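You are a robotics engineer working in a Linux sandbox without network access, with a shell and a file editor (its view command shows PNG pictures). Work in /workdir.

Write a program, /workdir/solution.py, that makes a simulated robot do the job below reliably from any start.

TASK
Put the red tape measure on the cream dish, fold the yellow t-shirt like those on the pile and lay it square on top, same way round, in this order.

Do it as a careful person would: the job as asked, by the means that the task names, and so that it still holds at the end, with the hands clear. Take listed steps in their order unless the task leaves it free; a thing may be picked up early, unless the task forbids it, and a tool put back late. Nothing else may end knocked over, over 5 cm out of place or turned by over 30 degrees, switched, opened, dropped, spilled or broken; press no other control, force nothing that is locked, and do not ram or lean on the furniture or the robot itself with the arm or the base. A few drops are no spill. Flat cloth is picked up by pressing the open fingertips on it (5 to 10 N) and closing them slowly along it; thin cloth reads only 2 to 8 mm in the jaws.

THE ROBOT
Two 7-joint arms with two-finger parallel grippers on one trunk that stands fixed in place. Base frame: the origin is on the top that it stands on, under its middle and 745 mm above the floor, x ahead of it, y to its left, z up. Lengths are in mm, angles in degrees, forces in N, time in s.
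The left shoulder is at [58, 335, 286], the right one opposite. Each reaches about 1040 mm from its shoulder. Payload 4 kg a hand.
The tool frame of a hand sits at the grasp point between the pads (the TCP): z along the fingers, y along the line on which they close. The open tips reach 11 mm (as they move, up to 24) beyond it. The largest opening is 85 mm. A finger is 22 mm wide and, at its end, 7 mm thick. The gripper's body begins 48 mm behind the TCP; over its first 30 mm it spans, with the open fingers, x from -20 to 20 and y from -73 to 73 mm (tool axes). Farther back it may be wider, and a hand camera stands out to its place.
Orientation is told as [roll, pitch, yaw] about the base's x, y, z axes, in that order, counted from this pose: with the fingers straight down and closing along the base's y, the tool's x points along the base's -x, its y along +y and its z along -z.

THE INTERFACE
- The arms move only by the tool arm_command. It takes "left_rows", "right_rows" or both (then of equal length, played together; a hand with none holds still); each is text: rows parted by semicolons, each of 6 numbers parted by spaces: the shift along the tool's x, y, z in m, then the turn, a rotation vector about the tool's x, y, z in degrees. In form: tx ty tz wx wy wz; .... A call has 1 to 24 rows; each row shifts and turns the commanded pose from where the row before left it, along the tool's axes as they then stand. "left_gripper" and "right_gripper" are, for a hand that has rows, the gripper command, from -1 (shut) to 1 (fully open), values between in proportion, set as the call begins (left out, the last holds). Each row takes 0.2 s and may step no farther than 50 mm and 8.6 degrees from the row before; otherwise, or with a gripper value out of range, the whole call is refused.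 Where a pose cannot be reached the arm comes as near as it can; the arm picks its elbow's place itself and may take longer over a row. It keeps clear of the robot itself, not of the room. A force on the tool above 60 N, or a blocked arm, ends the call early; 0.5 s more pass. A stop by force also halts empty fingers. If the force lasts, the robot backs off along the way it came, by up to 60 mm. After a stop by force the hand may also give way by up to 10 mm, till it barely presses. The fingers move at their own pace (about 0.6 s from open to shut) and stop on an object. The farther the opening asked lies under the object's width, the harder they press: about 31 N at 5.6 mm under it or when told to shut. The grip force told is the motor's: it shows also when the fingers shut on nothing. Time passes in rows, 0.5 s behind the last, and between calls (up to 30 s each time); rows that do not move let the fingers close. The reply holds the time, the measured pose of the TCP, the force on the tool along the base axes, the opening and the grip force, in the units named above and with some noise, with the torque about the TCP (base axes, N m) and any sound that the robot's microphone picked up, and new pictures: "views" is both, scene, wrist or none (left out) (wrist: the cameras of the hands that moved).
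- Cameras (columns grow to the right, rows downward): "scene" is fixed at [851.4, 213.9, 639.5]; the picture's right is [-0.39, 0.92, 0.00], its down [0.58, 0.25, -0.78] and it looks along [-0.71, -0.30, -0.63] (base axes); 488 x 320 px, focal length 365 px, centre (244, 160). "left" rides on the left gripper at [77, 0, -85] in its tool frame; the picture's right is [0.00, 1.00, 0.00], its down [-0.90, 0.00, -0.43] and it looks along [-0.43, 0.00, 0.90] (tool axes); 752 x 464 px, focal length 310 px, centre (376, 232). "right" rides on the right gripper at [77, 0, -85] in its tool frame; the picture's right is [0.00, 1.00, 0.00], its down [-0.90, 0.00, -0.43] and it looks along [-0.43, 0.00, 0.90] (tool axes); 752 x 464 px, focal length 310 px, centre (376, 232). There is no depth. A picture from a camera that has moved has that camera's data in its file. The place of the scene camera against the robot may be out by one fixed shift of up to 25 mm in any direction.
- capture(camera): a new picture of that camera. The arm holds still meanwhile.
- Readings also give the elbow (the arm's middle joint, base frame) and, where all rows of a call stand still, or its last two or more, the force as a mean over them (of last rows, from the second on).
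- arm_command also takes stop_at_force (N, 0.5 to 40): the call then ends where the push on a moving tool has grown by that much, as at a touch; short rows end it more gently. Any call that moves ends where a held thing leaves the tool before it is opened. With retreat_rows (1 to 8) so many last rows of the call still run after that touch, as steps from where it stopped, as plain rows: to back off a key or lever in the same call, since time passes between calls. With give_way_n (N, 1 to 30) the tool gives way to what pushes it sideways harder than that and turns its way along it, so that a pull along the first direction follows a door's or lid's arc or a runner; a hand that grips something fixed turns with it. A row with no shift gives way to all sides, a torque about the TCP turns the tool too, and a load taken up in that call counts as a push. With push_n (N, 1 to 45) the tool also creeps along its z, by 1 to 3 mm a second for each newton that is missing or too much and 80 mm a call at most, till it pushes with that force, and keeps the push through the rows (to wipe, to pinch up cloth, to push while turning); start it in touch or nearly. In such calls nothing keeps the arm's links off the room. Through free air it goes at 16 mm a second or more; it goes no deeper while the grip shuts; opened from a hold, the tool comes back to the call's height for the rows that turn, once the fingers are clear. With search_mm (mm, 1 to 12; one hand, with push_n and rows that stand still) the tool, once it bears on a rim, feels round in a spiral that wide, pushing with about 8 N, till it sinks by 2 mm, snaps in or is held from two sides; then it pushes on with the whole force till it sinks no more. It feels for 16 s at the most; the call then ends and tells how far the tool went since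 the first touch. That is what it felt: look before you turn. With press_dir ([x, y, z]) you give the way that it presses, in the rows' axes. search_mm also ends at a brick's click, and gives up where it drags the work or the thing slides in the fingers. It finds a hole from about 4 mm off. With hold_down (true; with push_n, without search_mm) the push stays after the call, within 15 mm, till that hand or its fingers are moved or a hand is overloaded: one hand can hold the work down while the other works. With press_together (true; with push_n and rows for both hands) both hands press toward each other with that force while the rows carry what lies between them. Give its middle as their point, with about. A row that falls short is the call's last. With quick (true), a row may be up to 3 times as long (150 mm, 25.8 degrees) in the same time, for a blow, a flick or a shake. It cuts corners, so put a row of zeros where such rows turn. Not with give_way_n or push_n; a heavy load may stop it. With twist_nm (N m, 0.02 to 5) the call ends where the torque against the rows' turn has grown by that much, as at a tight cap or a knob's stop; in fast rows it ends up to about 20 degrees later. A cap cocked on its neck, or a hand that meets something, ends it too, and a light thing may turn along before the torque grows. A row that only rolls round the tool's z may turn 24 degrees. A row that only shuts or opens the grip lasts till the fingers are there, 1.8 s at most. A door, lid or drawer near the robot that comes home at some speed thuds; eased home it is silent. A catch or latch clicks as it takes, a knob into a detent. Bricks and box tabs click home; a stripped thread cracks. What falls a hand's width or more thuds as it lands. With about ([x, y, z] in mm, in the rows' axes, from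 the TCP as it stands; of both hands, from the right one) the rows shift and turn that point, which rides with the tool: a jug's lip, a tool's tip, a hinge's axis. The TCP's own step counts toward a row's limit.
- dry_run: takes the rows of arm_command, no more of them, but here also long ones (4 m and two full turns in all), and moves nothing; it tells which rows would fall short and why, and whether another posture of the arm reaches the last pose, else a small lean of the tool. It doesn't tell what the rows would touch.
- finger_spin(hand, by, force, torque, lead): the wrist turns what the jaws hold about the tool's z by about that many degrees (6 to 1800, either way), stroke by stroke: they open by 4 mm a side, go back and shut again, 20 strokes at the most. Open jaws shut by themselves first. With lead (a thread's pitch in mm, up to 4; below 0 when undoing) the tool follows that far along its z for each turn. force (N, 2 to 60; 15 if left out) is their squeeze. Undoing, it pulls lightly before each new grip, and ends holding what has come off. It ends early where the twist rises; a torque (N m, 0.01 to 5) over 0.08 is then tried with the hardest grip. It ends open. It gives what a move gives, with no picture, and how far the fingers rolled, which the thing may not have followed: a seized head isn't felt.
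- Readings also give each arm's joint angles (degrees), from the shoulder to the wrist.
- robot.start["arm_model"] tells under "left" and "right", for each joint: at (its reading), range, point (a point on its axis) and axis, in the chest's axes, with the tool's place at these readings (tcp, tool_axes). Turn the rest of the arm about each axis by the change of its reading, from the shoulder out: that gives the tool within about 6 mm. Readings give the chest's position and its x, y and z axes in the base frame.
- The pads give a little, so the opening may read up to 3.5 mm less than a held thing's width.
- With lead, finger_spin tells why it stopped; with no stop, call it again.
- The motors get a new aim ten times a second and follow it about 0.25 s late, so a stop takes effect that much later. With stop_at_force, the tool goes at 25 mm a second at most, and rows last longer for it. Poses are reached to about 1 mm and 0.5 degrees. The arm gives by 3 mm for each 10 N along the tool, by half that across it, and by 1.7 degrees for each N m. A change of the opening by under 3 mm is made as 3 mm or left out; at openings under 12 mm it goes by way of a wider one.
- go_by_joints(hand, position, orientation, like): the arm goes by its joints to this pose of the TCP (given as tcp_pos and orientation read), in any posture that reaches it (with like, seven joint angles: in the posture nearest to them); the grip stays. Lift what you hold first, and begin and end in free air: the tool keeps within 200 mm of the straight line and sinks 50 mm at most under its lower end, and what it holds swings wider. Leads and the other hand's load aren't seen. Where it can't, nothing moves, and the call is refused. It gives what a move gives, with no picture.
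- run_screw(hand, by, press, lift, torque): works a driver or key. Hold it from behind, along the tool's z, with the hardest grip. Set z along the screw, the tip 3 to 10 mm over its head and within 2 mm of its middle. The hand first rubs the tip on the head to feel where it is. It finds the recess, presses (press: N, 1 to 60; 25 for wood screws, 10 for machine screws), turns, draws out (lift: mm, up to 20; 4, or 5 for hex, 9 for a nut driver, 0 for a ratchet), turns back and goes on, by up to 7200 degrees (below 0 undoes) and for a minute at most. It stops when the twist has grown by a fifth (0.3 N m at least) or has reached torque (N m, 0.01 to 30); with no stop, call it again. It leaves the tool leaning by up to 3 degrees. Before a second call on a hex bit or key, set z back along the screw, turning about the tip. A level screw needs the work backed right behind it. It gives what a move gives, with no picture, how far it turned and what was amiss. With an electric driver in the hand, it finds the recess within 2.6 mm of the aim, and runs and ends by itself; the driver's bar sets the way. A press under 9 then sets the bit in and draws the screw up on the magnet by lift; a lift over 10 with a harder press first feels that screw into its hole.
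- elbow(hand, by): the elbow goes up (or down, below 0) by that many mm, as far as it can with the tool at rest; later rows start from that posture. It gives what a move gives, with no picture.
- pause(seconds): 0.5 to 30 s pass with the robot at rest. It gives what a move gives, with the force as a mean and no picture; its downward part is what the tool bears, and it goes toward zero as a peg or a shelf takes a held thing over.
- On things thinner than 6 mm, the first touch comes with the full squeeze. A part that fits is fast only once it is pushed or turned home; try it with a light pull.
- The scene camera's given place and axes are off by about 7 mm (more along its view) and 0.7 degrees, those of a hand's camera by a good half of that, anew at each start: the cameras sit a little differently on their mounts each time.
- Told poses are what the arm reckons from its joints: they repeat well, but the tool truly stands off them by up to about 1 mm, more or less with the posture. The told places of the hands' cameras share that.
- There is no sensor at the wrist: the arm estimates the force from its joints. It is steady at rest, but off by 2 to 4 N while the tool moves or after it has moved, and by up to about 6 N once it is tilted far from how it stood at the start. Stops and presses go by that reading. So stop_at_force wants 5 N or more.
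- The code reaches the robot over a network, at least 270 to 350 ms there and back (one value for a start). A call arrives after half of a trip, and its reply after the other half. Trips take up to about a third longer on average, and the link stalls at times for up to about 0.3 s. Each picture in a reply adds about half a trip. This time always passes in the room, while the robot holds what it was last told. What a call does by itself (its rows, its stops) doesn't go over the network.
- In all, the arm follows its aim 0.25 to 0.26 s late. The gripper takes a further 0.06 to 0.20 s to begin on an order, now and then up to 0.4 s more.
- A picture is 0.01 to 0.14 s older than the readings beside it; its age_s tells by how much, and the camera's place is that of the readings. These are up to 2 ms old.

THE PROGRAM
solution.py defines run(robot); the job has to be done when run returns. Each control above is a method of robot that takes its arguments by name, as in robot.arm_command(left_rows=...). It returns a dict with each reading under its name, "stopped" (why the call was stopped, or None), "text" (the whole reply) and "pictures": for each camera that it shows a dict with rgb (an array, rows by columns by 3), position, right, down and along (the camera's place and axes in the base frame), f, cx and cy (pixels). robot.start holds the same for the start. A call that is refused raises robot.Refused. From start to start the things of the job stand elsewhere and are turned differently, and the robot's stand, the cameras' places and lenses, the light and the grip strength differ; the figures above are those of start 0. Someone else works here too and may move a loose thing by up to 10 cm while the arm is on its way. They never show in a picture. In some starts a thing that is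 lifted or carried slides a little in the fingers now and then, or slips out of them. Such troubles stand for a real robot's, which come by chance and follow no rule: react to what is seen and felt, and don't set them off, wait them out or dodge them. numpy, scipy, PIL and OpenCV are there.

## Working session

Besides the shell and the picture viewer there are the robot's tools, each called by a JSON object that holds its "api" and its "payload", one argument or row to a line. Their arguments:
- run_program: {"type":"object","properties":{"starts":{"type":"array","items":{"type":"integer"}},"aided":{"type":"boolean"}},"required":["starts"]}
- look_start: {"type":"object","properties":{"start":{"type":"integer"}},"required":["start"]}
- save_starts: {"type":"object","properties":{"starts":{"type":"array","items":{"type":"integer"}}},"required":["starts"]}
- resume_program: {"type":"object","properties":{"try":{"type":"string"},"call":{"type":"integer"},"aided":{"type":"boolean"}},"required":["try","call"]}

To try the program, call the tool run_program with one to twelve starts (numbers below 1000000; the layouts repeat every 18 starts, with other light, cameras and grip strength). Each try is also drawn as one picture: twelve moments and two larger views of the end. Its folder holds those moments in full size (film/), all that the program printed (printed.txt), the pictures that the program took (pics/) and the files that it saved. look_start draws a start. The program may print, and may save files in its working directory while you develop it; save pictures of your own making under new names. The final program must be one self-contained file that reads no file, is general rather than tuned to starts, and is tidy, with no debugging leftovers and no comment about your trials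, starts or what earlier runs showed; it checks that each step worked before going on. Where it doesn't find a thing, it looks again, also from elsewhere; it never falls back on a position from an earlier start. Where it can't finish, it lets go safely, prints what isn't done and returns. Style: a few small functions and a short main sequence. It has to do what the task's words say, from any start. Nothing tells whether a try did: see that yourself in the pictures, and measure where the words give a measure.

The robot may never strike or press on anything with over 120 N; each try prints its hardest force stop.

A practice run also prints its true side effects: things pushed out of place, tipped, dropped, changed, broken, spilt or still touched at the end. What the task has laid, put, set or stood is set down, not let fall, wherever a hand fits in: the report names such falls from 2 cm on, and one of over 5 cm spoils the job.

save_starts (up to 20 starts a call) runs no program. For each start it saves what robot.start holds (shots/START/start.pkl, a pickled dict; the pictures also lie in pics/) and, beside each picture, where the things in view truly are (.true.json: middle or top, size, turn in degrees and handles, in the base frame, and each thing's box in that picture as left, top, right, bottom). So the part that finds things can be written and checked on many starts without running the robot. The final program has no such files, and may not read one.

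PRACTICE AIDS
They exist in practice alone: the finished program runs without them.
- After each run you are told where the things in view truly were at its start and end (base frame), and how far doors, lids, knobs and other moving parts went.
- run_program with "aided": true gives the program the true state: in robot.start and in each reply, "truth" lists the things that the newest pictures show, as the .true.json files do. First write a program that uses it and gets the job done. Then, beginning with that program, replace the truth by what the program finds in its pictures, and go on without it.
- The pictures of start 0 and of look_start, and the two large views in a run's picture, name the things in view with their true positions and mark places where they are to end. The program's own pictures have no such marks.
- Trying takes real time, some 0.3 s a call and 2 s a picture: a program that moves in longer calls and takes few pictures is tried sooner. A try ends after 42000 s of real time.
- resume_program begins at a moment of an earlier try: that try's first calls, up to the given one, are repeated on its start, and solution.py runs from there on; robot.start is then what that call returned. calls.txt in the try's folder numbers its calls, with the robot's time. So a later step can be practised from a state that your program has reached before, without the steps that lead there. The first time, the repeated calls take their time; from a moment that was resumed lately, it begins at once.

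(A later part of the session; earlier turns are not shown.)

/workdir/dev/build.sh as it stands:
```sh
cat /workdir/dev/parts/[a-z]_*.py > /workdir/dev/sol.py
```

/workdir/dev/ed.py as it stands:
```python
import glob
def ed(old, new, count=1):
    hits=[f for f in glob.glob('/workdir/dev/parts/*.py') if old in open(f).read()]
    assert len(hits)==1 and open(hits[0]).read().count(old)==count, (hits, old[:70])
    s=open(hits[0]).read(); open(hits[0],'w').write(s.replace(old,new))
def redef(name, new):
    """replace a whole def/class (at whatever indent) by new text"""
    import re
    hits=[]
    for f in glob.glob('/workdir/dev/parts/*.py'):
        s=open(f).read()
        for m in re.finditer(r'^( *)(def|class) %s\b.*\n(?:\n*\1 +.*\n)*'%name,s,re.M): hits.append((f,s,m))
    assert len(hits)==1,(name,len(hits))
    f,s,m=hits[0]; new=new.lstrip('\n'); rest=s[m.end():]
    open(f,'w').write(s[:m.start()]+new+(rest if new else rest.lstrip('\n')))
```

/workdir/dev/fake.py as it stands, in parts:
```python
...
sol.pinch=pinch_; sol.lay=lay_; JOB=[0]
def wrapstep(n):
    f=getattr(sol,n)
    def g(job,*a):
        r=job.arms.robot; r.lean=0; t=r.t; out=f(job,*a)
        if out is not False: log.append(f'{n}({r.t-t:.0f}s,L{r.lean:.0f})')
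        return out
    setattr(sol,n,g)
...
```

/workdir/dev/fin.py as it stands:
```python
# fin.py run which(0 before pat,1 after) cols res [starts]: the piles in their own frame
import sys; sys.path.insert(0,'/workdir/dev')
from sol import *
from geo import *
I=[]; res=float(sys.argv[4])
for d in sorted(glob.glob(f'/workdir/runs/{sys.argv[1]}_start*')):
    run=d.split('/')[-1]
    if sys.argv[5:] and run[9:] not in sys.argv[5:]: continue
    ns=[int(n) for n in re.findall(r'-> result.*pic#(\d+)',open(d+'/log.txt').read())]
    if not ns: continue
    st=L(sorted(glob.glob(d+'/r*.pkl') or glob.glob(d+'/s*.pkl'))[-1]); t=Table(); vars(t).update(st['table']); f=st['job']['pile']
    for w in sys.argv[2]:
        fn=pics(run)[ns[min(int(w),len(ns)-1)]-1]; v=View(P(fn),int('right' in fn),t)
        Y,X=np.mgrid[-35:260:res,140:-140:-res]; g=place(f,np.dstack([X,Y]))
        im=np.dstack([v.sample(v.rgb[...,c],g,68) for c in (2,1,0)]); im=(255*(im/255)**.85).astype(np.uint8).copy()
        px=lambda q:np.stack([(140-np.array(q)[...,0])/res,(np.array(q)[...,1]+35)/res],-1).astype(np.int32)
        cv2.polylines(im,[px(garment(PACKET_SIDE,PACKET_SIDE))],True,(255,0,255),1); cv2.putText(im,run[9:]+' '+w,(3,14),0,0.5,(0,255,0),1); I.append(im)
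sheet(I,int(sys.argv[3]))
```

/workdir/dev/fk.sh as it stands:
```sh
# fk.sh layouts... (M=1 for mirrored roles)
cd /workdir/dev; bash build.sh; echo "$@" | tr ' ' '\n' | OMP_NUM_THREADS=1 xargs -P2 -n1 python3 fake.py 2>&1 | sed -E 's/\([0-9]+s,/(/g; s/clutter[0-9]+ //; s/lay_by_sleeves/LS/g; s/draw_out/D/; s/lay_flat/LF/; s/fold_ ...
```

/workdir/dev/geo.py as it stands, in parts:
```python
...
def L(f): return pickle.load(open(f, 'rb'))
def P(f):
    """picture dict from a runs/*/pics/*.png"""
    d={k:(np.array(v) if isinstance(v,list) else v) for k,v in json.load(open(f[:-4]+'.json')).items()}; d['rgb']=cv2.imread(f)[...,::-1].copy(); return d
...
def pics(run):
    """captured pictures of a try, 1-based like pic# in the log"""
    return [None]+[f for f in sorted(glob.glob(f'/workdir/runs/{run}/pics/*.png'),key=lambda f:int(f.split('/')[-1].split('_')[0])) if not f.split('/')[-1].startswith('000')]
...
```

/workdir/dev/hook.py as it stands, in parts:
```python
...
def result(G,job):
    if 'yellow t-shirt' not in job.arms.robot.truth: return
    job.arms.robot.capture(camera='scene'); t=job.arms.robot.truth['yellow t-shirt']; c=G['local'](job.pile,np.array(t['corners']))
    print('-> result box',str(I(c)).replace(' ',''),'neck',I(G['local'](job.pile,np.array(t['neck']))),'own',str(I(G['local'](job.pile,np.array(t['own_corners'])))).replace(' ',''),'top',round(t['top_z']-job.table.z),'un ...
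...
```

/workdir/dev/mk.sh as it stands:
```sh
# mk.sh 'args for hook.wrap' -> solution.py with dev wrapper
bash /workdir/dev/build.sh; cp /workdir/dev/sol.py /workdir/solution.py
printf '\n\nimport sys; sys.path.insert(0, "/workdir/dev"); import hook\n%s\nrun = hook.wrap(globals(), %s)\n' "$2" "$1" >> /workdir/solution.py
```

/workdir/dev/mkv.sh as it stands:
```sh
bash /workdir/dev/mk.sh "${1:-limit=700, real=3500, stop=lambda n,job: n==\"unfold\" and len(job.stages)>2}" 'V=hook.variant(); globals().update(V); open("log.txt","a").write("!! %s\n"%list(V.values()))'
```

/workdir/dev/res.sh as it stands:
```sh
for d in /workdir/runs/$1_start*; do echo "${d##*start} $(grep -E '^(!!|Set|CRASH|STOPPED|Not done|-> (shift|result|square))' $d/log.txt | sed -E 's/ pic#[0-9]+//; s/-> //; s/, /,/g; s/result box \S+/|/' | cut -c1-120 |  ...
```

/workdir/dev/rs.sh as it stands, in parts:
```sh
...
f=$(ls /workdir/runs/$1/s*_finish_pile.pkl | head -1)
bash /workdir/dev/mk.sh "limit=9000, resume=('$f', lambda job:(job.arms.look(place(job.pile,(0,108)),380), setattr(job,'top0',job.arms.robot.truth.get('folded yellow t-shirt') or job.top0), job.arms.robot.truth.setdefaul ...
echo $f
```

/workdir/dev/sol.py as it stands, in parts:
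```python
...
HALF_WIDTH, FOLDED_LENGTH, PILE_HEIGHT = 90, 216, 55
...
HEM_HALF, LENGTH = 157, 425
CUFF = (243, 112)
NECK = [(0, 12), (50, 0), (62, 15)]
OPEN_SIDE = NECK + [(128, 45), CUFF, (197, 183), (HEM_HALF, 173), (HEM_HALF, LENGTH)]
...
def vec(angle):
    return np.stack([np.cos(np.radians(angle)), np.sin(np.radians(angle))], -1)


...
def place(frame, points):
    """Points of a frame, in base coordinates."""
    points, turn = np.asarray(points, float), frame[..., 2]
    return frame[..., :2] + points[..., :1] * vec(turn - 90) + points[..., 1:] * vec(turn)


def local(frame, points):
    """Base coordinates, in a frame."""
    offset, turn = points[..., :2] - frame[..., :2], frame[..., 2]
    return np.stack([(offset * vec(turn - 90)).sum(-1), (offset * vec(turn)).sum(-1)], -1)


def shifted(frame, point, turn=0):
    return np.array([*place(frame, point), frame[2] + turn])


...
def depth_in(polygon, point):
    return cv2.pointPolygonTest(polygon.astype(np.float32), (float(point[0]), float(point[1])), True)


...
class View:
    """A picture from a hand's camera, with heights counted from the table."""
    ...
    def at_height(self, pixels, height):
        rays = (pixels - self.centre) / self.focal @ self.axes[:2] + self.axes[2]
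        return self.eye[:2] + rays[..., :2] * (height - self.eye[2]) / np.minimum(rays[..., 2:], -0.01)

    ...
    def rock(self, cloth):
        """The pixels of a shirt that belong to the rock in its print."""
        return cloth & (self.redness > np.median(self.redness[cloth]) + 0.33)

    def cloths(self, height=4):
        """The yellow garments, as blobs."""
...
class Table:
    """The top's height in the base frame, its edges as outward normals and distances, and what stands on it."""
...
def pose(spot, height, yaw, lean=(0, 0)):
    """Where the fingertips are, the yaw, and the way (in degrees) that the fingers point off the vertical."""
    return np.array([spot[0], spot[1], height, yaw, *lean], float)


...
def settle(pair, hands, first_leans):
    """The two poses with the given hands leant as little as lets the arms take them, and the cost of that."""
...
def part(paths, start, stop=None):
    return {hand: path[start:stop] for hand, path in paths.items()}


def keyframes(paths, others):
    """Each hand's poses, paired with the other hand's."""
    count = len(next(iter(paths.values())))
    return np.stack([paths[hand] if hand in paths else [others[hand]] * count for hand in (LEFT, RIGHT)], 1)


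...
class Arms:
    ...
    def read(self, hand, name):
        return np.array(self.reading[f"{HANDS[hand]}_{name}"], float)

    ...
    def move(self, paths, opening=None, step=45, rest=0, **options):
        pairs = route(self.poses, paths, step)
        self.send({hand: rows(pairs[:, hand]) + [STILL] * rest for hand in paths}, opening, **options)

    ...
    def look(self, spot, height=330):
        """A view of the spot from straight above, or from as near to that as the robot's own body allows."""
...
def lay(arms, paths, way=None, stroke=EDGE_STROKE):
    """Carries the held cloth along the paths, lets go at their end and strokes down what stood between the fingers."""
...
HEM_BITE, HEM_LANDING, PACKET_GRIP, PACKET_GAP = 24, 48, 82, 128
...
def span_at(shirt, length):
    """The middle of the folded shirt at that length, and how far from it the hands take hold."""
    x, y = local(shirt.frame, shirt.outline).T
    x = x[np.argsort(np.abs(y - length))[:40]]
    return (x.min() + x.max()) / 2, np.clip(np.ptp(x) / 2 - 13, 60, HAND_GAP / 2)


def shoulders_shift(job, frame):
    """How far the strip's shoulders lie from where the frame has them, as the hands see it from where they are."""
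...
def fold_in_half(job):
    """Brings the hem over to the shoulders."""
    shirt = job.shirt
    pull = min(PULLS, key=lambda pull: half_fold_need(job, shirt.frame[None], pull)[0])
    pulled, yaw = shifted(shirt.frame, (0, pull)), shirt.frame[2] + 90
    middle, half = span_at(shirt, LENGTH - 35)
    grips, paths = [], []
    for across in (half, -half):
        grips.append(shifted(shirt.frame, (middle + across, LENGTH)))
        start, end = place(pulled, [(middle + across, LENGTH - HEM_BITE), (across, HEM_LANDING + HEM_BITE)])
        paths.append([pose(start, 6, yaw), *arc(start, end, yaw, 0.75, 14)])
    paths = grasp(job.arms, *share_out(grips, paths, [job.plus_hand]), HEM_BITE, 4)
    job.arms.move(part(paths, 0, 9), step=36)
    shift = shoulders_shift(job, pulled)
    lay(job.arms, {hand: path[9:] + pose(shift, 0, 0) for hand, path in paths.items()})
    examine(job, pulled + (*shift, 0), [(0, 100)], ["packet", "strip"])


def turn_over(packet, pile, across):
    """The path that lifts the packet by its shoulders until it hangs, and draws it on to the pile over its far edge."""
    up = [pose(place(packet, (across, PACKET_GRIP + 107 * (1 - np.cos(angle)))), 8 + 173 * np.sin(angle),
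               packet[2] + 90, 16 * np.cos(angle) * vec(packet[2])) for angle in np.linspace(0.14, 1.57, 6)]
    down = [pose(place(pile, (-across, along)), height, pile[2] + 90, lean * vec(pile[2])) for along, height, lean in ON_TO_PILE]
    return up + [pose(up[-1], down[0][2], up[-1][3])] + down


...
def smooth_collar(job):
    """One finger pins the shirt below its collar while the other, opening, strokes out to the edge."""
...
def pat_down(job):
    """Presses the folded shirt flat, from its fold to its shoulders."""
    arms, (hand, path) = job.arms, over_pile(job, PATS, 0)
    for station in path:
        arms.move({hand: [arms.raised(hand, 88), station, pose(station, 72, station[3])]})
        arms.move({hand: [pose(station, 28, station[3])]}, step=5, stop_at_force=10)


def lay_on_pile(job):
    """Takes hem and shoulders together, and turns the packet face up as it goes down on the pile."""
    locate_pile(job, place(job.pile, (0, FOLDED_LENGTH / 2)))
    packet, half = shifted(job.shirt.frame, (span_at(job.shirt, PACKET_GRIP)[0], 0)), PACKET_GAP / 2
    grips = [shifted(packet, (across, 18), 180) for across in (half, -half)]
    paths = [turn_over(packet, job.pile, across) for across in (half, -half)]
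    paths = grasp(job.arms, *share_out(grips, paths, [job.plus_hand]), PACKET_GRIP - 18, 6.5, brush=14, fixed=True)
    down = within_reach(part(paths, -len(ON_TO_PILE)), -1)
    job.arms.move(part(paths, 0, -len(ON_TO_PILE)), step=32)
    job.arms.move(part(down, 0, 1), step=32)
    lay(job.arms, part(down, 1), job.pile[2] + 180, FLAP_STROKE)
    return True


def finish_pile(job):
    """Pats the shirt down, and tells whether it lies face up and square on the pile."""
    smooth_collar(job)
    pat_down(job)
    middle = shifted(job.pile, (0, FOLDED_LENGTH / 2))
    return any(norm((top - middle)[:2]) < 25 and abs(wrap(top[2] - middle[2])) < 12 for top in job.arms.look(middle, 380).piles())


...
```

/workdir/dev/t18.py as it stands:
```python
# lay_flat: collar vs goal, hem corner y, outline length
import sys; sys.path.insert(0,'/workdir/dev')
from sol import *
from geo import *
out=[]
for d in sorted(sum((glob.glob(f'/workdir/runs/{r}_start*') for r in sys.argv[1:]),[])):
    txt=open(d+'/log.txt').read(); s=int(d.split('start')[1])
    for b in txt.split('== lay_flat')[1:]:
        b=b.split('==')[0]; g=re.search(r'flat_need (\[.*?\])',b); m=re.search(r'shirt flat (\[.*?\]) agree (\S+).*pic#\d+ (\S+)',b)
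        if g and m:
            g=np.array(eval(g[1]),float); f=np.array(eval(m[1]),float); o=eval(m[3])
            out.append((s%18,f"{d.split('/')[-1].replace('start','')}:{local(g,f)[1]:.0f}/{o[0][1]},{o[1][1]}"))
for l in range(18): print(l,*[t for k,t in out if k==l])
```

View /workdir/dev/v.png

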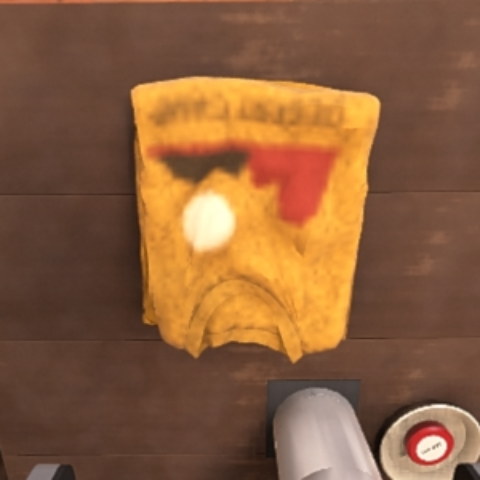

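```bash
cd /workdir/dev; grep -B6 "^Setback" ../runs/042_start143/log.txt | cut -c1-130 | head -8; cat > t19.py <<'E'
# final check values: overhang, rock centroid ; packet front edge vs true neck
import sys; sys.path.insert(0,'/workdir/dev')
from sol import *
from geo import *
I=lambda a:str(np.round(np.asarray(a,float)).astype(int).tolist()).replace(' ','')
for d in sorted(sum((glob.glob(f'/workdir/runs/{r}_start*') for r in sys.argv[1:]),[])):
    run=d.split('/')[-1]; txt=open(d+'/log.txt').read()
    m=re.findall(r'-> result.*neck (\[.*?\]).*pic#(\d+)',txt)
    if len(m)<2: continue
    st=L(sorted(glob.glob(d+'/s*.pkl'))[-1]); t=Table(); vars(t).update(st['table']); f=st['job']['pile']
    fn=pics(run)[int(m[1][1])-1]; v=View(P(fn),int('right' in fn),t); out=[]
    for o,ins in v.cloths(PILE_HEIGHT+5):
        if depth_in(o,place(f,(0,108)))>0:
            r=v.at_height(np.argwhere(v.rock(ins))[:,::-1],PILE_HEIGHT+12); out+=['over',I(np.abs(local(shifted(f,(0,108)),o)).max(0)-(90,108)),'rock',I(local(f,np.median(r,0)))]
    st=L(sorted(glob.glob(d+'/s*lay_on_pile.pkl'))[-1]); _,fr,o=st['shirt']; x,y=local(fr,o).T
    front=np.median(y[(np.abs(x)<70)&(y<100)]); back=np.median(y[(np.abs(x)<70)&(y>100)])
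    print(run.replace('start',''),m[1][0].replace(' ',''),*out,'| packet',I([front,back]),'neck',I(local(fr,np.array(st['truth']['yellow t-shirt']['neck']))[1]))
E
python3 t19.py 040 041 042
```

```text
  75 t=176 go_by_joints l:[96,-177,212][3,-5,150] F[-1,-1,0] w85.2 q[79,32,-6,-53] 
  76 pic#25 left
  77 t=178  l:[98,-179,49][0,-6,150] F[-1,-2,1] w80.0 q[79,46,-6,-53] 
  78 t=180  l:[97,-177,25][0,-5,150] F[0,0,1] w80.0 q[80,48,-5,-53] stop_at_force 
  79 t=182  l:[97,-178,25][0,-5,150] F[0,0,1] w51.6 q[80,48,-5,-53] 
  80 t=185  l:[393,-167,66][1,-1,150] F[-1,0,1] w40.0 q[53,53,-4,-27] STOP stopped in row 13 (left hand): the held thing left the 
Setback: stopped in row 13 (left hand): the held thing left the tool; the commanded pose is now the measured one
040_104 [0,19] over [10,36] rock [47,167] | packet [-10,240] neck -9
040_132 [-7,30] over [2,25] rock [39,176] | packet [-2,236] neck -1
040_73 [4,22] over [2,23] rock [39,167] | packet [-1,236] neck 1
040_74 [1,27] over [2,33] rock [39,174] | packet [-14,233] neck -10
040_75 [-2,30] over [0,43] rock [43,174] | packet [-3,237] neck -1
040_77 [0,14] over [7,20] rock [34,163] | packet [-15,232] neck -11
040_79 [-4,27] over [12,22] rock [44,179] | packet [3,231] neck 1
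040_81 [12,35] over [10,32] rock [46,189] | packet [7,230] neck 6
040_82 [5,35] over [23,35] rock [29,193] | packet [-3,236] neck 1
040_83 [8,11] over [5,29] rock [51,160] | packet [-13,235] neck -12
041_100 [-9,47] over [19,6] rock [20,160] | packet [8,230] neck 6
041_122 [2,14] over [7,9] rock [32,162] | packet [1,233] neck 1
041_150 [-8,21] over [13,4] rock [33,174] | packet [5,230] neck 9
041_76 [3,29] over [3,16] rock [41,178] | packet [5,232] neck 11
041_84 [14,24] over [7,10] rock [37,175] | packet [8,230] neck 11
041_85 [0,21] over [5,11] rock [37,175] | packet [11,227] neck 14
041_88 [-10,22] over [3,8] rock [32,167] | packet [7,230] neck 9
041_89 [16,-23] over [10,33] rock [32,119] | packet [5,232] neck 8
041_95 [-6,21] over [12,12] rock [22,173] | packet [5,232] neck 6
041_98 [0,17] over [6,9] rock [31,167] | packet [4,232] neck 7
042_105 [-12,17] over [1,2] rock [25,153] | packet [1,234] neck 3
042_107 [-7,17] over [3,2] rock [35,162] | packet [9,227] neck 12
042_115 [-4,52] over [7,13] rock [48,160] | packet [5,231] neck 4
042_118 [-11,19] over [5,5] rock [37,170] | packet [5,231] neck 5
042_125 [-9,15] over [4,2] rock [44,154] | packet [7,229] neck 12
042_133 [0,16] over [20,9] rock [28,159] | packet [5,231] neck 7
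042_136 [-2,3] over [7,5] rock [47,157] | packet [6,231] neck 7
042_143 [-13,4] over [5,10] rock [35,155] | packet [7,229] neck 10
042_151 [-9,56] over [7,2] rock [42,146] | packet [0,232] neck -3
042_154 [-6,64] over [12,10] rock [38,174] | packet [7,230] neck 8
042_168 [-7,49] over [11,5] rock [19,182] | packet [29,226] neck 29
042_99 [2,22] over [5,3] rock [41,165] | packet [11,228] neck 9
```

```bash
cd /workdir/dev; grep -c NOTE ../runs/042*/log.txt | grep -v ":0"; cat > /tmp/e4.py <<'E'
from ed import *
ed('''    job.arms.move(part(paths, 0, 9), step=36)
    shift = shoulders_shift(job, pulled)
    lay(job.arms, {hand: path[9:] + pose(shift, 0, 0) for hand, path in paths.items()})
''','''    rucked = max(LENGTH - HEM_BITE - local(shirt.frame, job.arms.poses)[:, 1].mean(), 0)
    job.arms.move(part(paths, 0, 9), step=36)
    shift = shoulders_shift(job, pulled)
    lay(job.arms, {hand: path[9:] + pose(shift + 0.8 * rucked * vec(pulled[2]), 0, 0) for hand, path in paths.items()})
''')
ed('''def turn_over(packet''','''def collar_frame(shirt):
    """The packet's frame, as its collar's end alone gives it."""
    x, y = local(shirt.frame, shirt.outline).T
    return shifted(shirt.frame, (span_at(shirt, PACKET_GRIP)[0], np.median(y[(np.abs(x) < 70) & (y < 100)]) - 7))


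def turn_over(packet''')
ed("packet, half = shifted(job.shirt.frame, (span_at(job.shirt, PACKET_GRIP)[0], 0)), PACKET_GAP / 2","packet, half = collar_frame(job.shirt), PACKET_GAP / 2")
redef("finish_pile",'''def lies_square(job):
    """Whether the print on top is where it belongs, with nothing far out beyond the pile's edges."""
    middle = shifted(job.pile, (0, FOLDED_LENGTH / 2))
    view = job.arms.look(middle, 380)
    for outline, inside in view.cloths(PILE_HEIGHT + 5):
        rock = view.at_height(np.argwhere(view.rock(inside))[:, ::-1], PILE_HEIGHT + 12)
        if len(rock) > 30 and (np.abs(local(middle, outline)) - (HALF_WIDTH, FOLDED_LENGTH / 2)).max() < 25:
            return np.abs(local(job.pile, np.median(rock, 0)) - ROCK).max() < 25
    return False


def finish_pile(job):
    smooth_collar(job)
    pat_down(job)
    return lies_square(job)
''')
ed("CUFF = (243, 112)\n","CUFF, ROCK = (243, 112), (36, 166)\n")
E
PYTHONPATH=. python3 /tmp/e4.py; python3 - <<'E'
s=open('fake.py').read()
if 'OVERLOG' not in s:
    s=s.replace("def wrapstep(n):","""# OVERLOG
def over_(job,spots,turn,lean=0,f=sol.over_pile):
    h,p=f(job,spots,turn,lean)
    if lean: log.append('SM'+'lr'[h]+''.join(str(I(local(job.pile,job.pile[:2]+settle(k,[h],k[:,4:])[0][h,4:]))).replace(' ','') for k in keyframes({h:np.vstack([p-[0,0,45,0,0,0],p-pose(32*vec(job.pile[2]),50,0)])},job.arms.poses)))
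    return h,p
sol.over_pile=over_
def wrapstep(n):""")
    open('fake.py','w').write(s)
E
bash fk.sh $(seq 0 17) | sed -E 's/cpu.*LP//'
```

```text
0 (L39) SMl[0,-10][0,-10][0,-10][0,-10][0,-10][0,-10] smooth_collar(L36)
1 (L40) SMl[0,-10][0,-10][0,-10][0,-10][0,-10][0,-10] smooth_collar(L35)
2 (L36) SMl[0,-10][0,-10][0,-10][0,-10][0,-10][0,-10] smooth_collar(L29)
3 (L39) SMl[0,-10][0,-10][0,-10][0,-10][0,-10][0,-10] smooth_collar(L28)
4 (L36) SMl[0,-10][0,-10][0,-10][0,-10][0,-10][0,-10] smooth_collar(L29)
5 (L40) SMl[0,-10][0,-10][0,-10][0,-10][0,-10][0,-10] smooth_collar(L30)
6 (L53) SMl[0,-10][-4,-9][0,-10][0,-10][-1,-10][0,-10] smooth_collar(L47)
7 (L58) SMl[0,-10][0,-10][4,-12][2,-10][0,-10][11,-12] smooth_collar(L49)
8 (L43) SMl[0,-10][0,-10][0,-10][0,-10][0,-10][0,-10] smooth_collar(L36)
9 (L39) SMl[0,-10][0,-10][0,-10][0,-10][0,-10][0,-10] smooth_collar(L32)
10 (L41) SMl[0,-10][0,-10][0,-10][4,-11][0,-10][0,-15] smooth_collar(L35)
11 (L37) SMl[0,-10][0,-10][0,-10][0,-10][0,-10][0,-10] smooth_collar(L31)
12 (L36) SMl[0,-10][0,-10][0,-10][0,-10][0,-10][0,-10] smooth_collar(L29)
13 (L42) SMl[0,-10][0,-10][0,-10][0,-10][0,-10][0,-10] smooth_collar(L38)
14 (L38) SMl[0,-10][0,-10][0,-10][0,-10][0,-10][0,-10] smooth_collar(L34)
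15 (L49) SMl[0,-10][0,-10][0,-10][0,-10][0,-10][0,-10] smooth_collar(L41)
16 (L43) SMl[0,-10][0,-10][0,-10][0,-10][0,-10][0,-10] smooth_collar(L36)
17 (L50) SMr[10,-9][3,-10][19,-8][8,-10][3,-10][16,-7] smooth_collar(L36)
```

```bash
cd /workdir/dev; cp -r parts parts_044; bash mkv.sh 'limit=1000, real=4800'; for i in $(seq 12); do echo '{}'; done > queue.txt
```

```text
(no output)
```

{"api": "run_program", "payload": {
  "starts": [169,187,205,172,161,90,91,92,93,101,186,140],
  "aided": true
}}

```text
start 169: the program ran to its end; ended at 543 s after 240 calls; force stops 0; side effects: none; picture: runs/044_start169/film.png
truly, at the start (base frame, mm): red tape measure middle [139.0, 54.0, 8.0], turned 175.0 degrees; cream dish middle [38.0, 175.0, 10.0], turned -84.0 degrees; yellow t-shirt middle [206.0, -114.0, 24.0], its own corners (two of the hem, then the upper outer ends) [[187.0, -113.0, 0.0], [237.0, -158.0, 0.0], [268.0, -186.0, 4.0], [120.0, -65.0, -1.0]], the middle of its top edge [241.0, -224.0, 0.0], 24% lying open
truly, at the end (base frame, mm): red tape measure middle [32.0, 183.0, 13.0], turned 178.0 degrees; cream dish middle [30.0, 185.0, 10.0], turned -79.0 degrees; yellow t-shirt middle [226.0, -159.0, 12.0], its own corners (two of the hem, then the upper outer ends) [[217.0, -235.0, 30.0], [308.0, -216.0, 23.0], [172.0, -194.0, 11.0], [278.0, -199.0, 9.0]], the middle of its top edge [275.0, -269.0, 0.0], 27% lying open; folded yellow t-shirt middle [194.0, 525.0, 47.0]; folded yellow t-shirt middle [187.0, 525.0, 27.0]; folded yellow t-shirt middle [195.0, 521.0, 8.0]

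start 187: the program ran to its end; ended at 500 s after 212 calls; force stops 0; side effects: none; picture: runs/044_start187/film.png
truly, at the start (base frame, mm): red tape measure middle [139.0, 54.0, 8.0], turned 175.0 degrees; cream dish middle [38.0, 175.0, 10.0], turned -84.0 degrees; yellow t-shirt middle [206.0, -114.0, 24.0], its own corners (two of the hem, then the upper outer ends) [[187.0, -113.0, 0.0], [237.0, -158.0, 0.0], [268.0, -186.0, 4.0], [120.0, -65.0, -1.0]], the middle of its top edge [241.0, -224.0, 0.0], 24% lying open
truly, at the end (base frame, mm): red tape measure middle [28.0, 183.0, 13.0], turned -179.0 degrees; cream dish middle [30.0, 184.0, 10.0], turned -78.0 degrees; yellow t-shirt middle [299.0, -52.0, -10.0], its own corners (two of the hem, then the upper outer ends) [[220.0, 147.0, 12.0], [385.0, 170.0, -29.0], [381.0, -143.0, -160.0], [340.0, -167.0, 16.0]], the middle of its top edge [317.0, -222.0, 0.0], 50% lying open; folded yellow t-shirt middle [194.0, 525.0, 47.0]; folded yellow t-shirt middle [187.0, 525.0, 27.0]; folded yellow t-shirt middle [195.0, 521.0, 8.0]

start 205: the program ran to its end; ended at 511 s after 221 calls; force stops 0; side effects: none; picture: runs/044_start205/film.png
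truly, at the start (base frame, mm): red tape measure middle [139.0, 54.0, 8.0], turned 175.0 degrees; cream dish middle [38.0, 175.0, 10.0], turned -84.0 degrees; yellow t-shirt middle [206.0, -114.0, 24.0], its own corners (two of the hem, then the upper outer ends) [[187.0, -113.0, 0.0], [237.0, -158.0, 0.0], [268.0, -186.0, 4.0], [120.0, -65.0, -1.0]], the middle of its top edge [241.0, -224.0, 0.0], 24% lying open
truly, at the end (base frame, mm): red tape measure middle [31.0, 187.0, 13.0], turned -178.0 degrees; cream dish middle [32.0, 184.0, 10.0], turned -77.0 degrees; yellow t-shirt middle [179.0, 31.0, 7.0], its own corners (two of the hem, then the upper outer ends) [[232.0, -170.0, 0.0], [61.0, -185.0, 5.0], [212.0, 60.0, 8.0], [345.0, 131.0, 15.0]], the middle of its top edge [184.0, 228.0, 0.0], 57% lying open; folded yellow t-shirt middle [194.0, 525.0, 47.0]; folded yellow t-shirt middle [187.0, 525.0, 27.0]; folded yellow t-shirt middle [195.0, 521.0, 8.0]

start 172: the program ran to its end; ended at 576 s after 254 calls; force stops 0; side effects: none; picture: runs/044_start172/film.png
truly, at the start (base frame, mm): red tape measure middle [226.0, 211.0, 9.0], turned 126.0 degrees; cream dish middle [38.0, 201.0, 11.0], turned -81.0 degrees; yellow t-shirt middle [223.0, -185.0, 25.0], its own corners (two of the hem, then the upper outer ends) [[204.0, -182.0, 0.0], [249.0, -231.0, 1.0], [279.0, -262.0, 5.0], [142.0, -127.0, 0.0]], the middle of its top edge [248.0, -297.0, 1.0], 24% lying open; folded yellow t-shirt middle [283.0, 410.0, 48.0]; folded yellow t-shirt middle [277.0, 411.0, 28.0]; folded yellow t-shirt middle [283.0, 405.0, 9.0]
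truly, at the end (base frame, mm): red tape measure middle [43.0, 205.0, 14.0], turned 124.0 degrees; cream dish middle [38.0, 203.0, 11.0], turned -81.0 degrees; yellow t-shirt middle [294.0, 402.0, 69.0], its own corners (two of the hem, then the upper outer ends) [[193.0, 360.0, 63.0], [229.0, 437.0, 65.0], [252.0, 355.0, 60.0], [286.0, 424.0, 73.0]], the middle of its top edge [208.0, 425.0, 92.0], 23% lying open; folded yellow t-shirt middle [279.0, 409.0, 45.0]; folded yellow t-shirt middle [275.0, 411.0, 26.0]; folded yellow t-shirt middle [282.0, 405.0, 8.0]

start 161: the program ran to its end; ended at 546 s after 227 calls; force stops 0; side effects: none; picture: runs/044_start161/film.png
truly, at the start (base frame, mm): red tape measure middle [94.0, -175.0, 8.0], turned 144.0 degrees; cream dish middle [504.0, -161.0, 10.0], turned 139.0 degrees; yellow t-shirt middle [200.0, 107.0, 24.0], its own corners (two of the hem, then the upper outer ends) [[215.0, 95.0, 0.0], [200.0, 160.0, 0.0], [190.0, 201.0, 4.0], [241.0, 17.0, -1.0]], the middle of its top edge [234.0, 217.0, 0.0], 24% lying open; shallow palm tray middle [615.0, -548.0, 21.0], turned -88.0 degrees
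truly, at the end (base frame, mm): red tape measure middle [497.0, -161.0, 13.0], turned 142.0 degrees; cream dish middle [502.0, -165.0, 10.0], turned 137.0 degrees; yellow t-shirt middle [192.0, -504.0, 71.0], its own corners (two of the hem, then the upper outer ends) [[287.0, -465.0, 78.0], [277.0, -536.0, 73.0], [190.0, -443.0, 77.0], [199.0, -529.0, 69.0]], the middle of its top edge [283.0, -515.0, 78.0], 22% lying open; folded yellow t-shirt middle [190.0, -509.0, 45.0]; folded yellow t-shirt middle [196.0, -510.0, 26.0]; folded yellow t-shirt middle [190.0, -505.0, 7.0]

start 90: the program ran to its end; ended at 569 s after 249 calls; force stops 0; side effects: none; picture: runs/044_start90/film.png
truly, at the start (base frame, mm): red tape measure middle [476.0, 21.0, 5.0], turned -172.0 degrees; cream dish middle [348.0, 204.0, 7.0], turned 157.0 degrees; yellow t-shirt middle [255.0, -157.0, 20.0], its own corners (two of the hem, then the upper outer ends) [[254.0, -138.0, -4.0], [213.0, -191.0, -4.0], [188.0, -225.0, 0.0], [299.0, -69.0, -4.0]], the middle of its top edge [148.0, -200.0, -4.0], 24% lying open; folded yellow t-shirt middle [689.0, 294.0, 43.0]; folded yellow t-shirt middle [685.0, 299.0, 24.0]; folded yellow t-shirt middle [685.0, 291.0, 4.0]
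truly, at the end (base frame, mm): red tape measure middle [351.0, 208.0, 10.0], turned -179.0 degrees; cream dish middle [351.0, 204.0, 7.0], turned 151.0 degrees; yellow t-shirt middle [688.0, 302.0, 47.0], its own corners (two of the hem, then the upper outer ends) [[592.0, 334.0, 50.0], [631.0, 371.0, 52.0], [628.0, 267.0, 48.0], [720.0, 368.0, 44.0]], the middle of its top edge [598.0, 370.0, 48.0], 26% lying open; folded yellow t-shirt middle [687.0, 296.0, 30.0]; folded yellow t-shirt middle [684.0, 300.0, 15.0]; folded yellow t-shirt middle [685.0, 291.0, 2.0]

start 91: the program ran to its end; ended at 527 s after 231 calls; force stops 0; side effects: none; picture: runs/044_start91/film.png
truly, at the start (base frame, mm): red tape measure middle [450.0, 95.0, 4.0], turned -93.0 degrees; cream dish middle [339.0, 229.0, 6.0], turned -112.0 degrees; yellow t-shirt middle [207.0, -80.0, 19.0], its own corners (two of the hem, then the upper outer ends) [[205.0, -61.0, -5.0], [171.0, -119.0, -5.0], [150.0, -156.0, -1.0], [239.0, 14.0, -5.0]], the middle of its top edge [107.0, -137.0, -5.0], 23% lying open; folded yellow t-shirt middle [603.0, 283.0, 42.0]; folded yellow t-shirt middle [600.0, 289.0, 23.0]; folded yellow t-shirt middle [599.0, 280.0, 3.0]
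truly, at the end (base frame, mm): red tape measure middle [344.0, 230.0, 9.0], turned -90.0 degrees; cream dish middle [342.0, 231.0, 6.0], turned -112.0 degrees; yellow t-shirt middle [605.0, 269.0, 67.0], its own corners (two of the hem, then the upper outer ends) [[507.0, 313.0, 65.0], [572.0, 354.0, 71.0], [543.0, 258.0, 59.0], [629.0, 312.0, 62.0]], the middle of its top edge [552.0, 351.0, 84.0], 24% lying open; folded yellow t-shirt middle [602.0, 284.0, 41.0]

start 92: the program ran to its end; ended at 487 s after 214 calls; force stops 0; side effects: none; picture: runs/044_start92/film.png
truly, at the start (base frame, mm): red tape measure middle [329.0, 73.0, 2.0], turned 110.0 degrees; cream dish middle [439.0, 384.0, 4.0], turned 151.0 degrees; yellow t-shirt middle [206.0, -153.0, 17.0], its own corners (two of the hem, then the upper outer ends) [[203.0, -134.0, -7.0], [170.0, -193.0, -7.0], [150.0, -230.0, -3.0], [236.0, -59.0, -7.0]], the middle of its top edge [107.0, -212.0, -7.0], 24% lying open; folded yellow t-shirt middle [628.0, 214.0, 40.0]; folded yellow t-shirt middle [624.0, 219.0, 21.0]; folded yellow t-shirt middle [624.0, 210.0, 1.0]; shallow palm tray middle [455.0, 630.0, 14.0], turned 35.0 degrees
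truly, at the end (base frame, mm): red tape measure middle [438.0, 384.0, 7.0], turned 111.0 degrees; cream dish middle [439.0, 384.0, 4.0], turned 151.0 degrees; yellow t-shirt middle [592.0, 237.0, 58.0], its own corners (two of the hem, then the upper outer ends) [[513.0, 295.0, 37.0], [569.0, 321.0, 54.0], [529.0, 230.0, 61.0], [621.0, 288.0, 58.0]], the middle of its top edge [526.0, 324.0, 45.0], 25% lying open; folded yellow t-shirt middle [626.0, 215.0, 38.0]; folded yellow t-shirt middle [624.0, 219.0, 19.0]

start 93: the program ran to its end; ended at 559 s after 258 calls; force stops 0; side effects: none; picture: runs/044_start93/film.png
truly, at the start (base frame, mm): red tape measure middle [372.0, -95.0, 8.0], turned 83.0 degrees; cream dish middle [353.0, 138.0, 10.0], turned 109.0 degrees; yellow t-shirt middle [199.0, -105.0, 24.0], its own corners (two of the hem, then the upper outer ends) [[193.0, -88.0, -1.0], [170.0, -150.0, -1.0], [156.0, -190.0, 3.0], [214.0, -8.0, -1.0]], the middle of its top edge [111.0, -179.0, -1.0], 24% lying open; folded yellow t-shirt middle [557.0, 324.0, 46.0]
truly, at the end (base frame, mm): red tape measure middle [303.0, 427.0, 13.0], turned 89.0 degrees; cream dish middle [302.0, 429.0, 10.0], turned 113.0 degrees; yellow t-shirt middle [533.0, 338.0, 50.0], its own corners (two of the hem, then the upper outer ends) [[441.0, 371.0, 55.0], [492.0, 411.0, 51.0], [468.0, 310.0, 48.0], [545.0, 398.0, 54.0]], the middle of its top edge [449.0, 408.0, 39.0], 26% lying open; folded yellow t-shirt middle [555.0, 328.0, 33.0]; folded yellow t-shirt middle [552.0, 330.0, 19.0]; folded yellow t-shirt middle [554.0, 321.0, 5.0]

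start 101: the program ran to its end; ended at 535 s after 226 calls; force stops 0; side effects: none; picture: runs/044_start101/film.png
truly, at the start (base frame, mm): red tape measure middle [388.0, -2.0, 3.0], turned -95.0 degrees; cream dish middle [330.0, 186.0, 4.0], turned 43.0 degrees; yellow t-shirt middle [182.0, -80.0, 18.0], its own corners (two of the hem, then the upper outer ends) [[169.0, -65.0, -6.0], [170.0, -132.0, -6.0], [171.0, -174.0, -2.0], [161.0, 17.0, -7.0]], the middle of its top edge [125.0, -180.0, -6.0], 24% lying open; folded yellow t-shirt middle [587.0, 361.0, 41.0]; folded yellow t-shirt middle [583.0, 365.0, 21.0]; folded yellow t-shirt middle [585.0, 357.0, 2.0]
truly, at the end (base frame, mm): red tape measure middle [333.0, 182.0, 8.0], turned -90.0 degrees; cream dish middle [331.0, 187.0, 4.0], turned 45.0 degrees; yellow t-shirt middle [588.0, 353.0, 62.0], its own corners (two of the hem, then the upper outer ends) [[479.0, 356.0, 66.0], [515.0, 403.0, 68.0], [536.0, 316.0, 56.0], [597.0, 385.0, 56.0]], the middle of its top edge [510.0, 410.0, 82.0], 24% lying open; folded yellow t-shirt middle [586.0, 362.0, 39.0]; folded yellow t-shirt middle [582.0, 365.0, 20.0]; folded yellow t-shirt middle [585.0, 357.0, 2.0]

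start 186: the program ran to its end; ended at 453 s after 195 calls; force stops 0; side effects: none; picture: runs/044_start186/film.png
truly, at the start (base frame, mm): red tape measure middle [431.0, 170.0, 7.0], turned -95.0 degrees; cream dish middle [391.0, 440.0, 8.0], turned 99.0 degrees; yellow t-shirt middle [258.0, -141.0, 22.0], its own corners (two of the hem, then the upper outer ends) [[256.0, -123.0, -2.0], [221.0, -179.0, -2.0], [199.0, -215.0, 2.0], [293.0, -49.0, -2.0]], the middle of its top edge [156.0, -195.0, -2.0], 24% lying open; folded yellow t-shirt middle [732.0, 282.0, 45.0]; folded yellow t-shirt middle [730.0, 288.0, 26.0]; shallow palm tray middle [528.0, 661.0, 19.0], turned 37.0 degrees; folded yellow t-shirt middle [727.0, 280.0, 6.0]
truly, at the end (base frame, mm): red tape measure middle [394.0, 438.0, 12.0], turned -96.0 degrees; cream dish middle [391.0, 440.0, 8.0], turned 99.0 degrees; yellow t-shirt middle [733.0, 274.0, 68.0], its own corners (two of the hem, then the upper outer ends) [[643.0, 338.0, 63.0], [728.0, 366.0, 68.0], [689.0, 252.0, 68.0], [769.0, 326.0, 60.0]], the middle of its top edge [687.0, 363.0, 84.0], 25% lying open; folded yellow t-shirt middle [732.0, 282.0, 44.0]; folded yellow t-shirt middle [730.0, 288.0, 25.0]

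start 140: the program ran to its end; ended at 535 s after 243 calls; force stops 0; side effects: none; picture: runs/044_start140/film.png
truly, at the start (base frame, mm): red tape measure middle [442.0, 143.0, 5.0], turned 94.0 degrees; cream dish middle [334.0, 482.0, 6.0], turned 128.0 degrees; yellow t-shirt middle [119.0, -135.0, 20.0], its own corners (two of the hem, then the upper outer ends) [[111.0, -118.0, -4.0], [98.0, -184.0, -4.0], [90.0, -225.0, 0.0], [119.0, -36.0, -4.0]], the middle of its top edge [43.0, -221.0, -4.0], 24% lying open; folded yellow t-shirt middle [565.0, 365.0, 43.0]; folded yellow t-shirt middle [561.0, 370.0, 24.0]; folded yellow t-shirt middle [562.0, 362.0, 4.0]; shallow palm tray middle [291.0, 698.0, 17.0], turned 44.0 degrees
truly, at the end (base frame, mm): red tape measure middle [334.0, 482.0, 10.0], turned 93.0 degrees; cream dish middle [334.0, 482.0, 6.0], turned 128.0 degrees; yellow t-shirt middle [567.0, 360.0, 47.0], its own corners (two of the hem, then the upper outer ends) [[477.0, 403.0, 50.0], [521.0, 433.0, 47.0], [515.0, 342.0, 48.0], [584.0, 371.0, 42.0]], the middle of its top edge [481.0, 435.0, 48.0], 26% lying open; folded yellow t-shirt middle [562.0, 369.0, 30.0]; folded yellow t-shirt middle [560.0, 372.0, 15.0]; folded yellow t-shirt middle [561.0, 362.0, 1.0]
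```

```bash
cd /workdir/dev; for d in ../runs/044*; do echo $(basename $d) $(grep "==" $d/log.txt | tail -1) $(grep -c Setback $d/log.txt) $(grep -E "STOPPED|CRASH|Not done" $d/log.txt); done; bash res.sh 044 | cut -c1-260;  grep -H Setback ../runs/044*/log.txt | sed 's/..\/runs\///; s/\/log.txt//' | cut -c1-120; python3 t18.py 044 | grep : | tr '\n' ' '; python3 fin.py 044 01 8 1.3 90 92 93 140 91 101 186 172
```

```text
044_start101 == finish_pile call 226 t=534 real=5083 0 STOPPED BY HOOK
044_start140 == finish_pile call 203 t=454 real=4499 0
044_start161 == finish_pile call 227 t=544 real=5582 0 STOPPED BY HOOK
044_start169 == lay_on_pile call 240 t=542 real=5309 0 STOPPED BY HOOK
044_start172 == finish_pile call 254 t=575 real=6031 0 STOPPED BY HOOK
044_start186 == finish_pile call 195 t=452 real=4803 0 STOPPED BY HOOK
044_start187 == make_room call 212 t=500 real=5022 0 STOPPED BY HOOK
044_start205 == unfold call 221 t=511 real=5380 1 STOPPED BY HOOK
044_start90 == finish_pile call 249 t=569 real=5911 0 STOPPED BY HOOK
044_start91 == finish_pile call 231 t=526 real=4995 0 STOPPED BY HOOK
044_start92 == finish_pile call 214 t=486 real=4915 0 STOPPED BY HOOK
044_start93 == finish_pile call 258 t=559 real=6163 0 STOPPED BY HOOK
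101 !! [] shift [6,-23] | neck [-8,17] own [[54,16],[-5,25],[62,85],[-28,106]] top 109 under [0,-1] STOPPED BY HOOK 
140 !! [] shift [-11,-16] | neck [4,13] own [[35,23],[-18,38],[50,98],[-18,126]] top 98 under [0,-3] | neck [5,1] own [[31,19],[-21,31],[50,89],[-18,120]] top 77 under [-1,-5] square True 
161 !! [] shift [-9,-3] | neck [-12,18] own [[38,13],[-33,24],[62,109],[-24,102]] top 103 under [0,0] STOPPED BY HOOK 
169 !! [] shift [1,14] STOPPED BY HOOK 
172 !! [] shift [5,6] | neck [-15,34] own [[51,21],[-27,55],[54,80],[-16,112]] top 115 under [1,-4] STOPPED BY HOOK 
186 !! [] shift [0,-19] | neck [0,16] own [[50,18],[-38,33],[50,115],[-55,87]] top 112 under [0,0] STOPPED BY HOOK 
187 !! [] STOPPED BY HOOK 
205 !! [] Setback: a hand has lost its hold STOPPED BY HOOK 
90 !! [] shift [-4,-21] | neck [-2,46] own [[33,16],[-22,21],[57,100],[-75,96]] top 113 under [0,-1] | neck [7,-8] own [[37,12],[-17,15],[60,85],[-76,81]] top 75 under [0,-3] square False STOPPED BY HOOK 
91 !! [] shift [4,-20] | neck [-2,23] own [[56,27],[-20,33],[60,93],[-41,100]] top 114 under [0,-1] STOPPED BY HOOK 
92 !! [] shift [-4,-16] | neck [-6,-40] own [[24,-28],[-35,-8],[57,30],[-50,51]] top 93 under [1,-2] STOPPED BY HOOK 
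93 !! [] shift [8,-17] | neck [-6,10] own [[27,-2],[-35,16],[61,58],[-56,70]] top 111 under [-2,-1] | neck [-5,-25] own [[30,-9],[-33,7],[62,50],[-55,57]] top 72 under [-2,-4] square False STOPPED BY HOOK 
044_start205:Setback: a hand has lost its hold
0 044_90:5/417,425 1 044_91:15/414,427 2 044_92:8/427,420 3 044_93:20/415,419 6 044_186:6/421,423 7 044_169:17/416,394 044_187:2/424,405 10 044_172:7/428,414 11 044_101:17/419,430 14 044_140:4/422,427 17 044_161:7/422,414 
```

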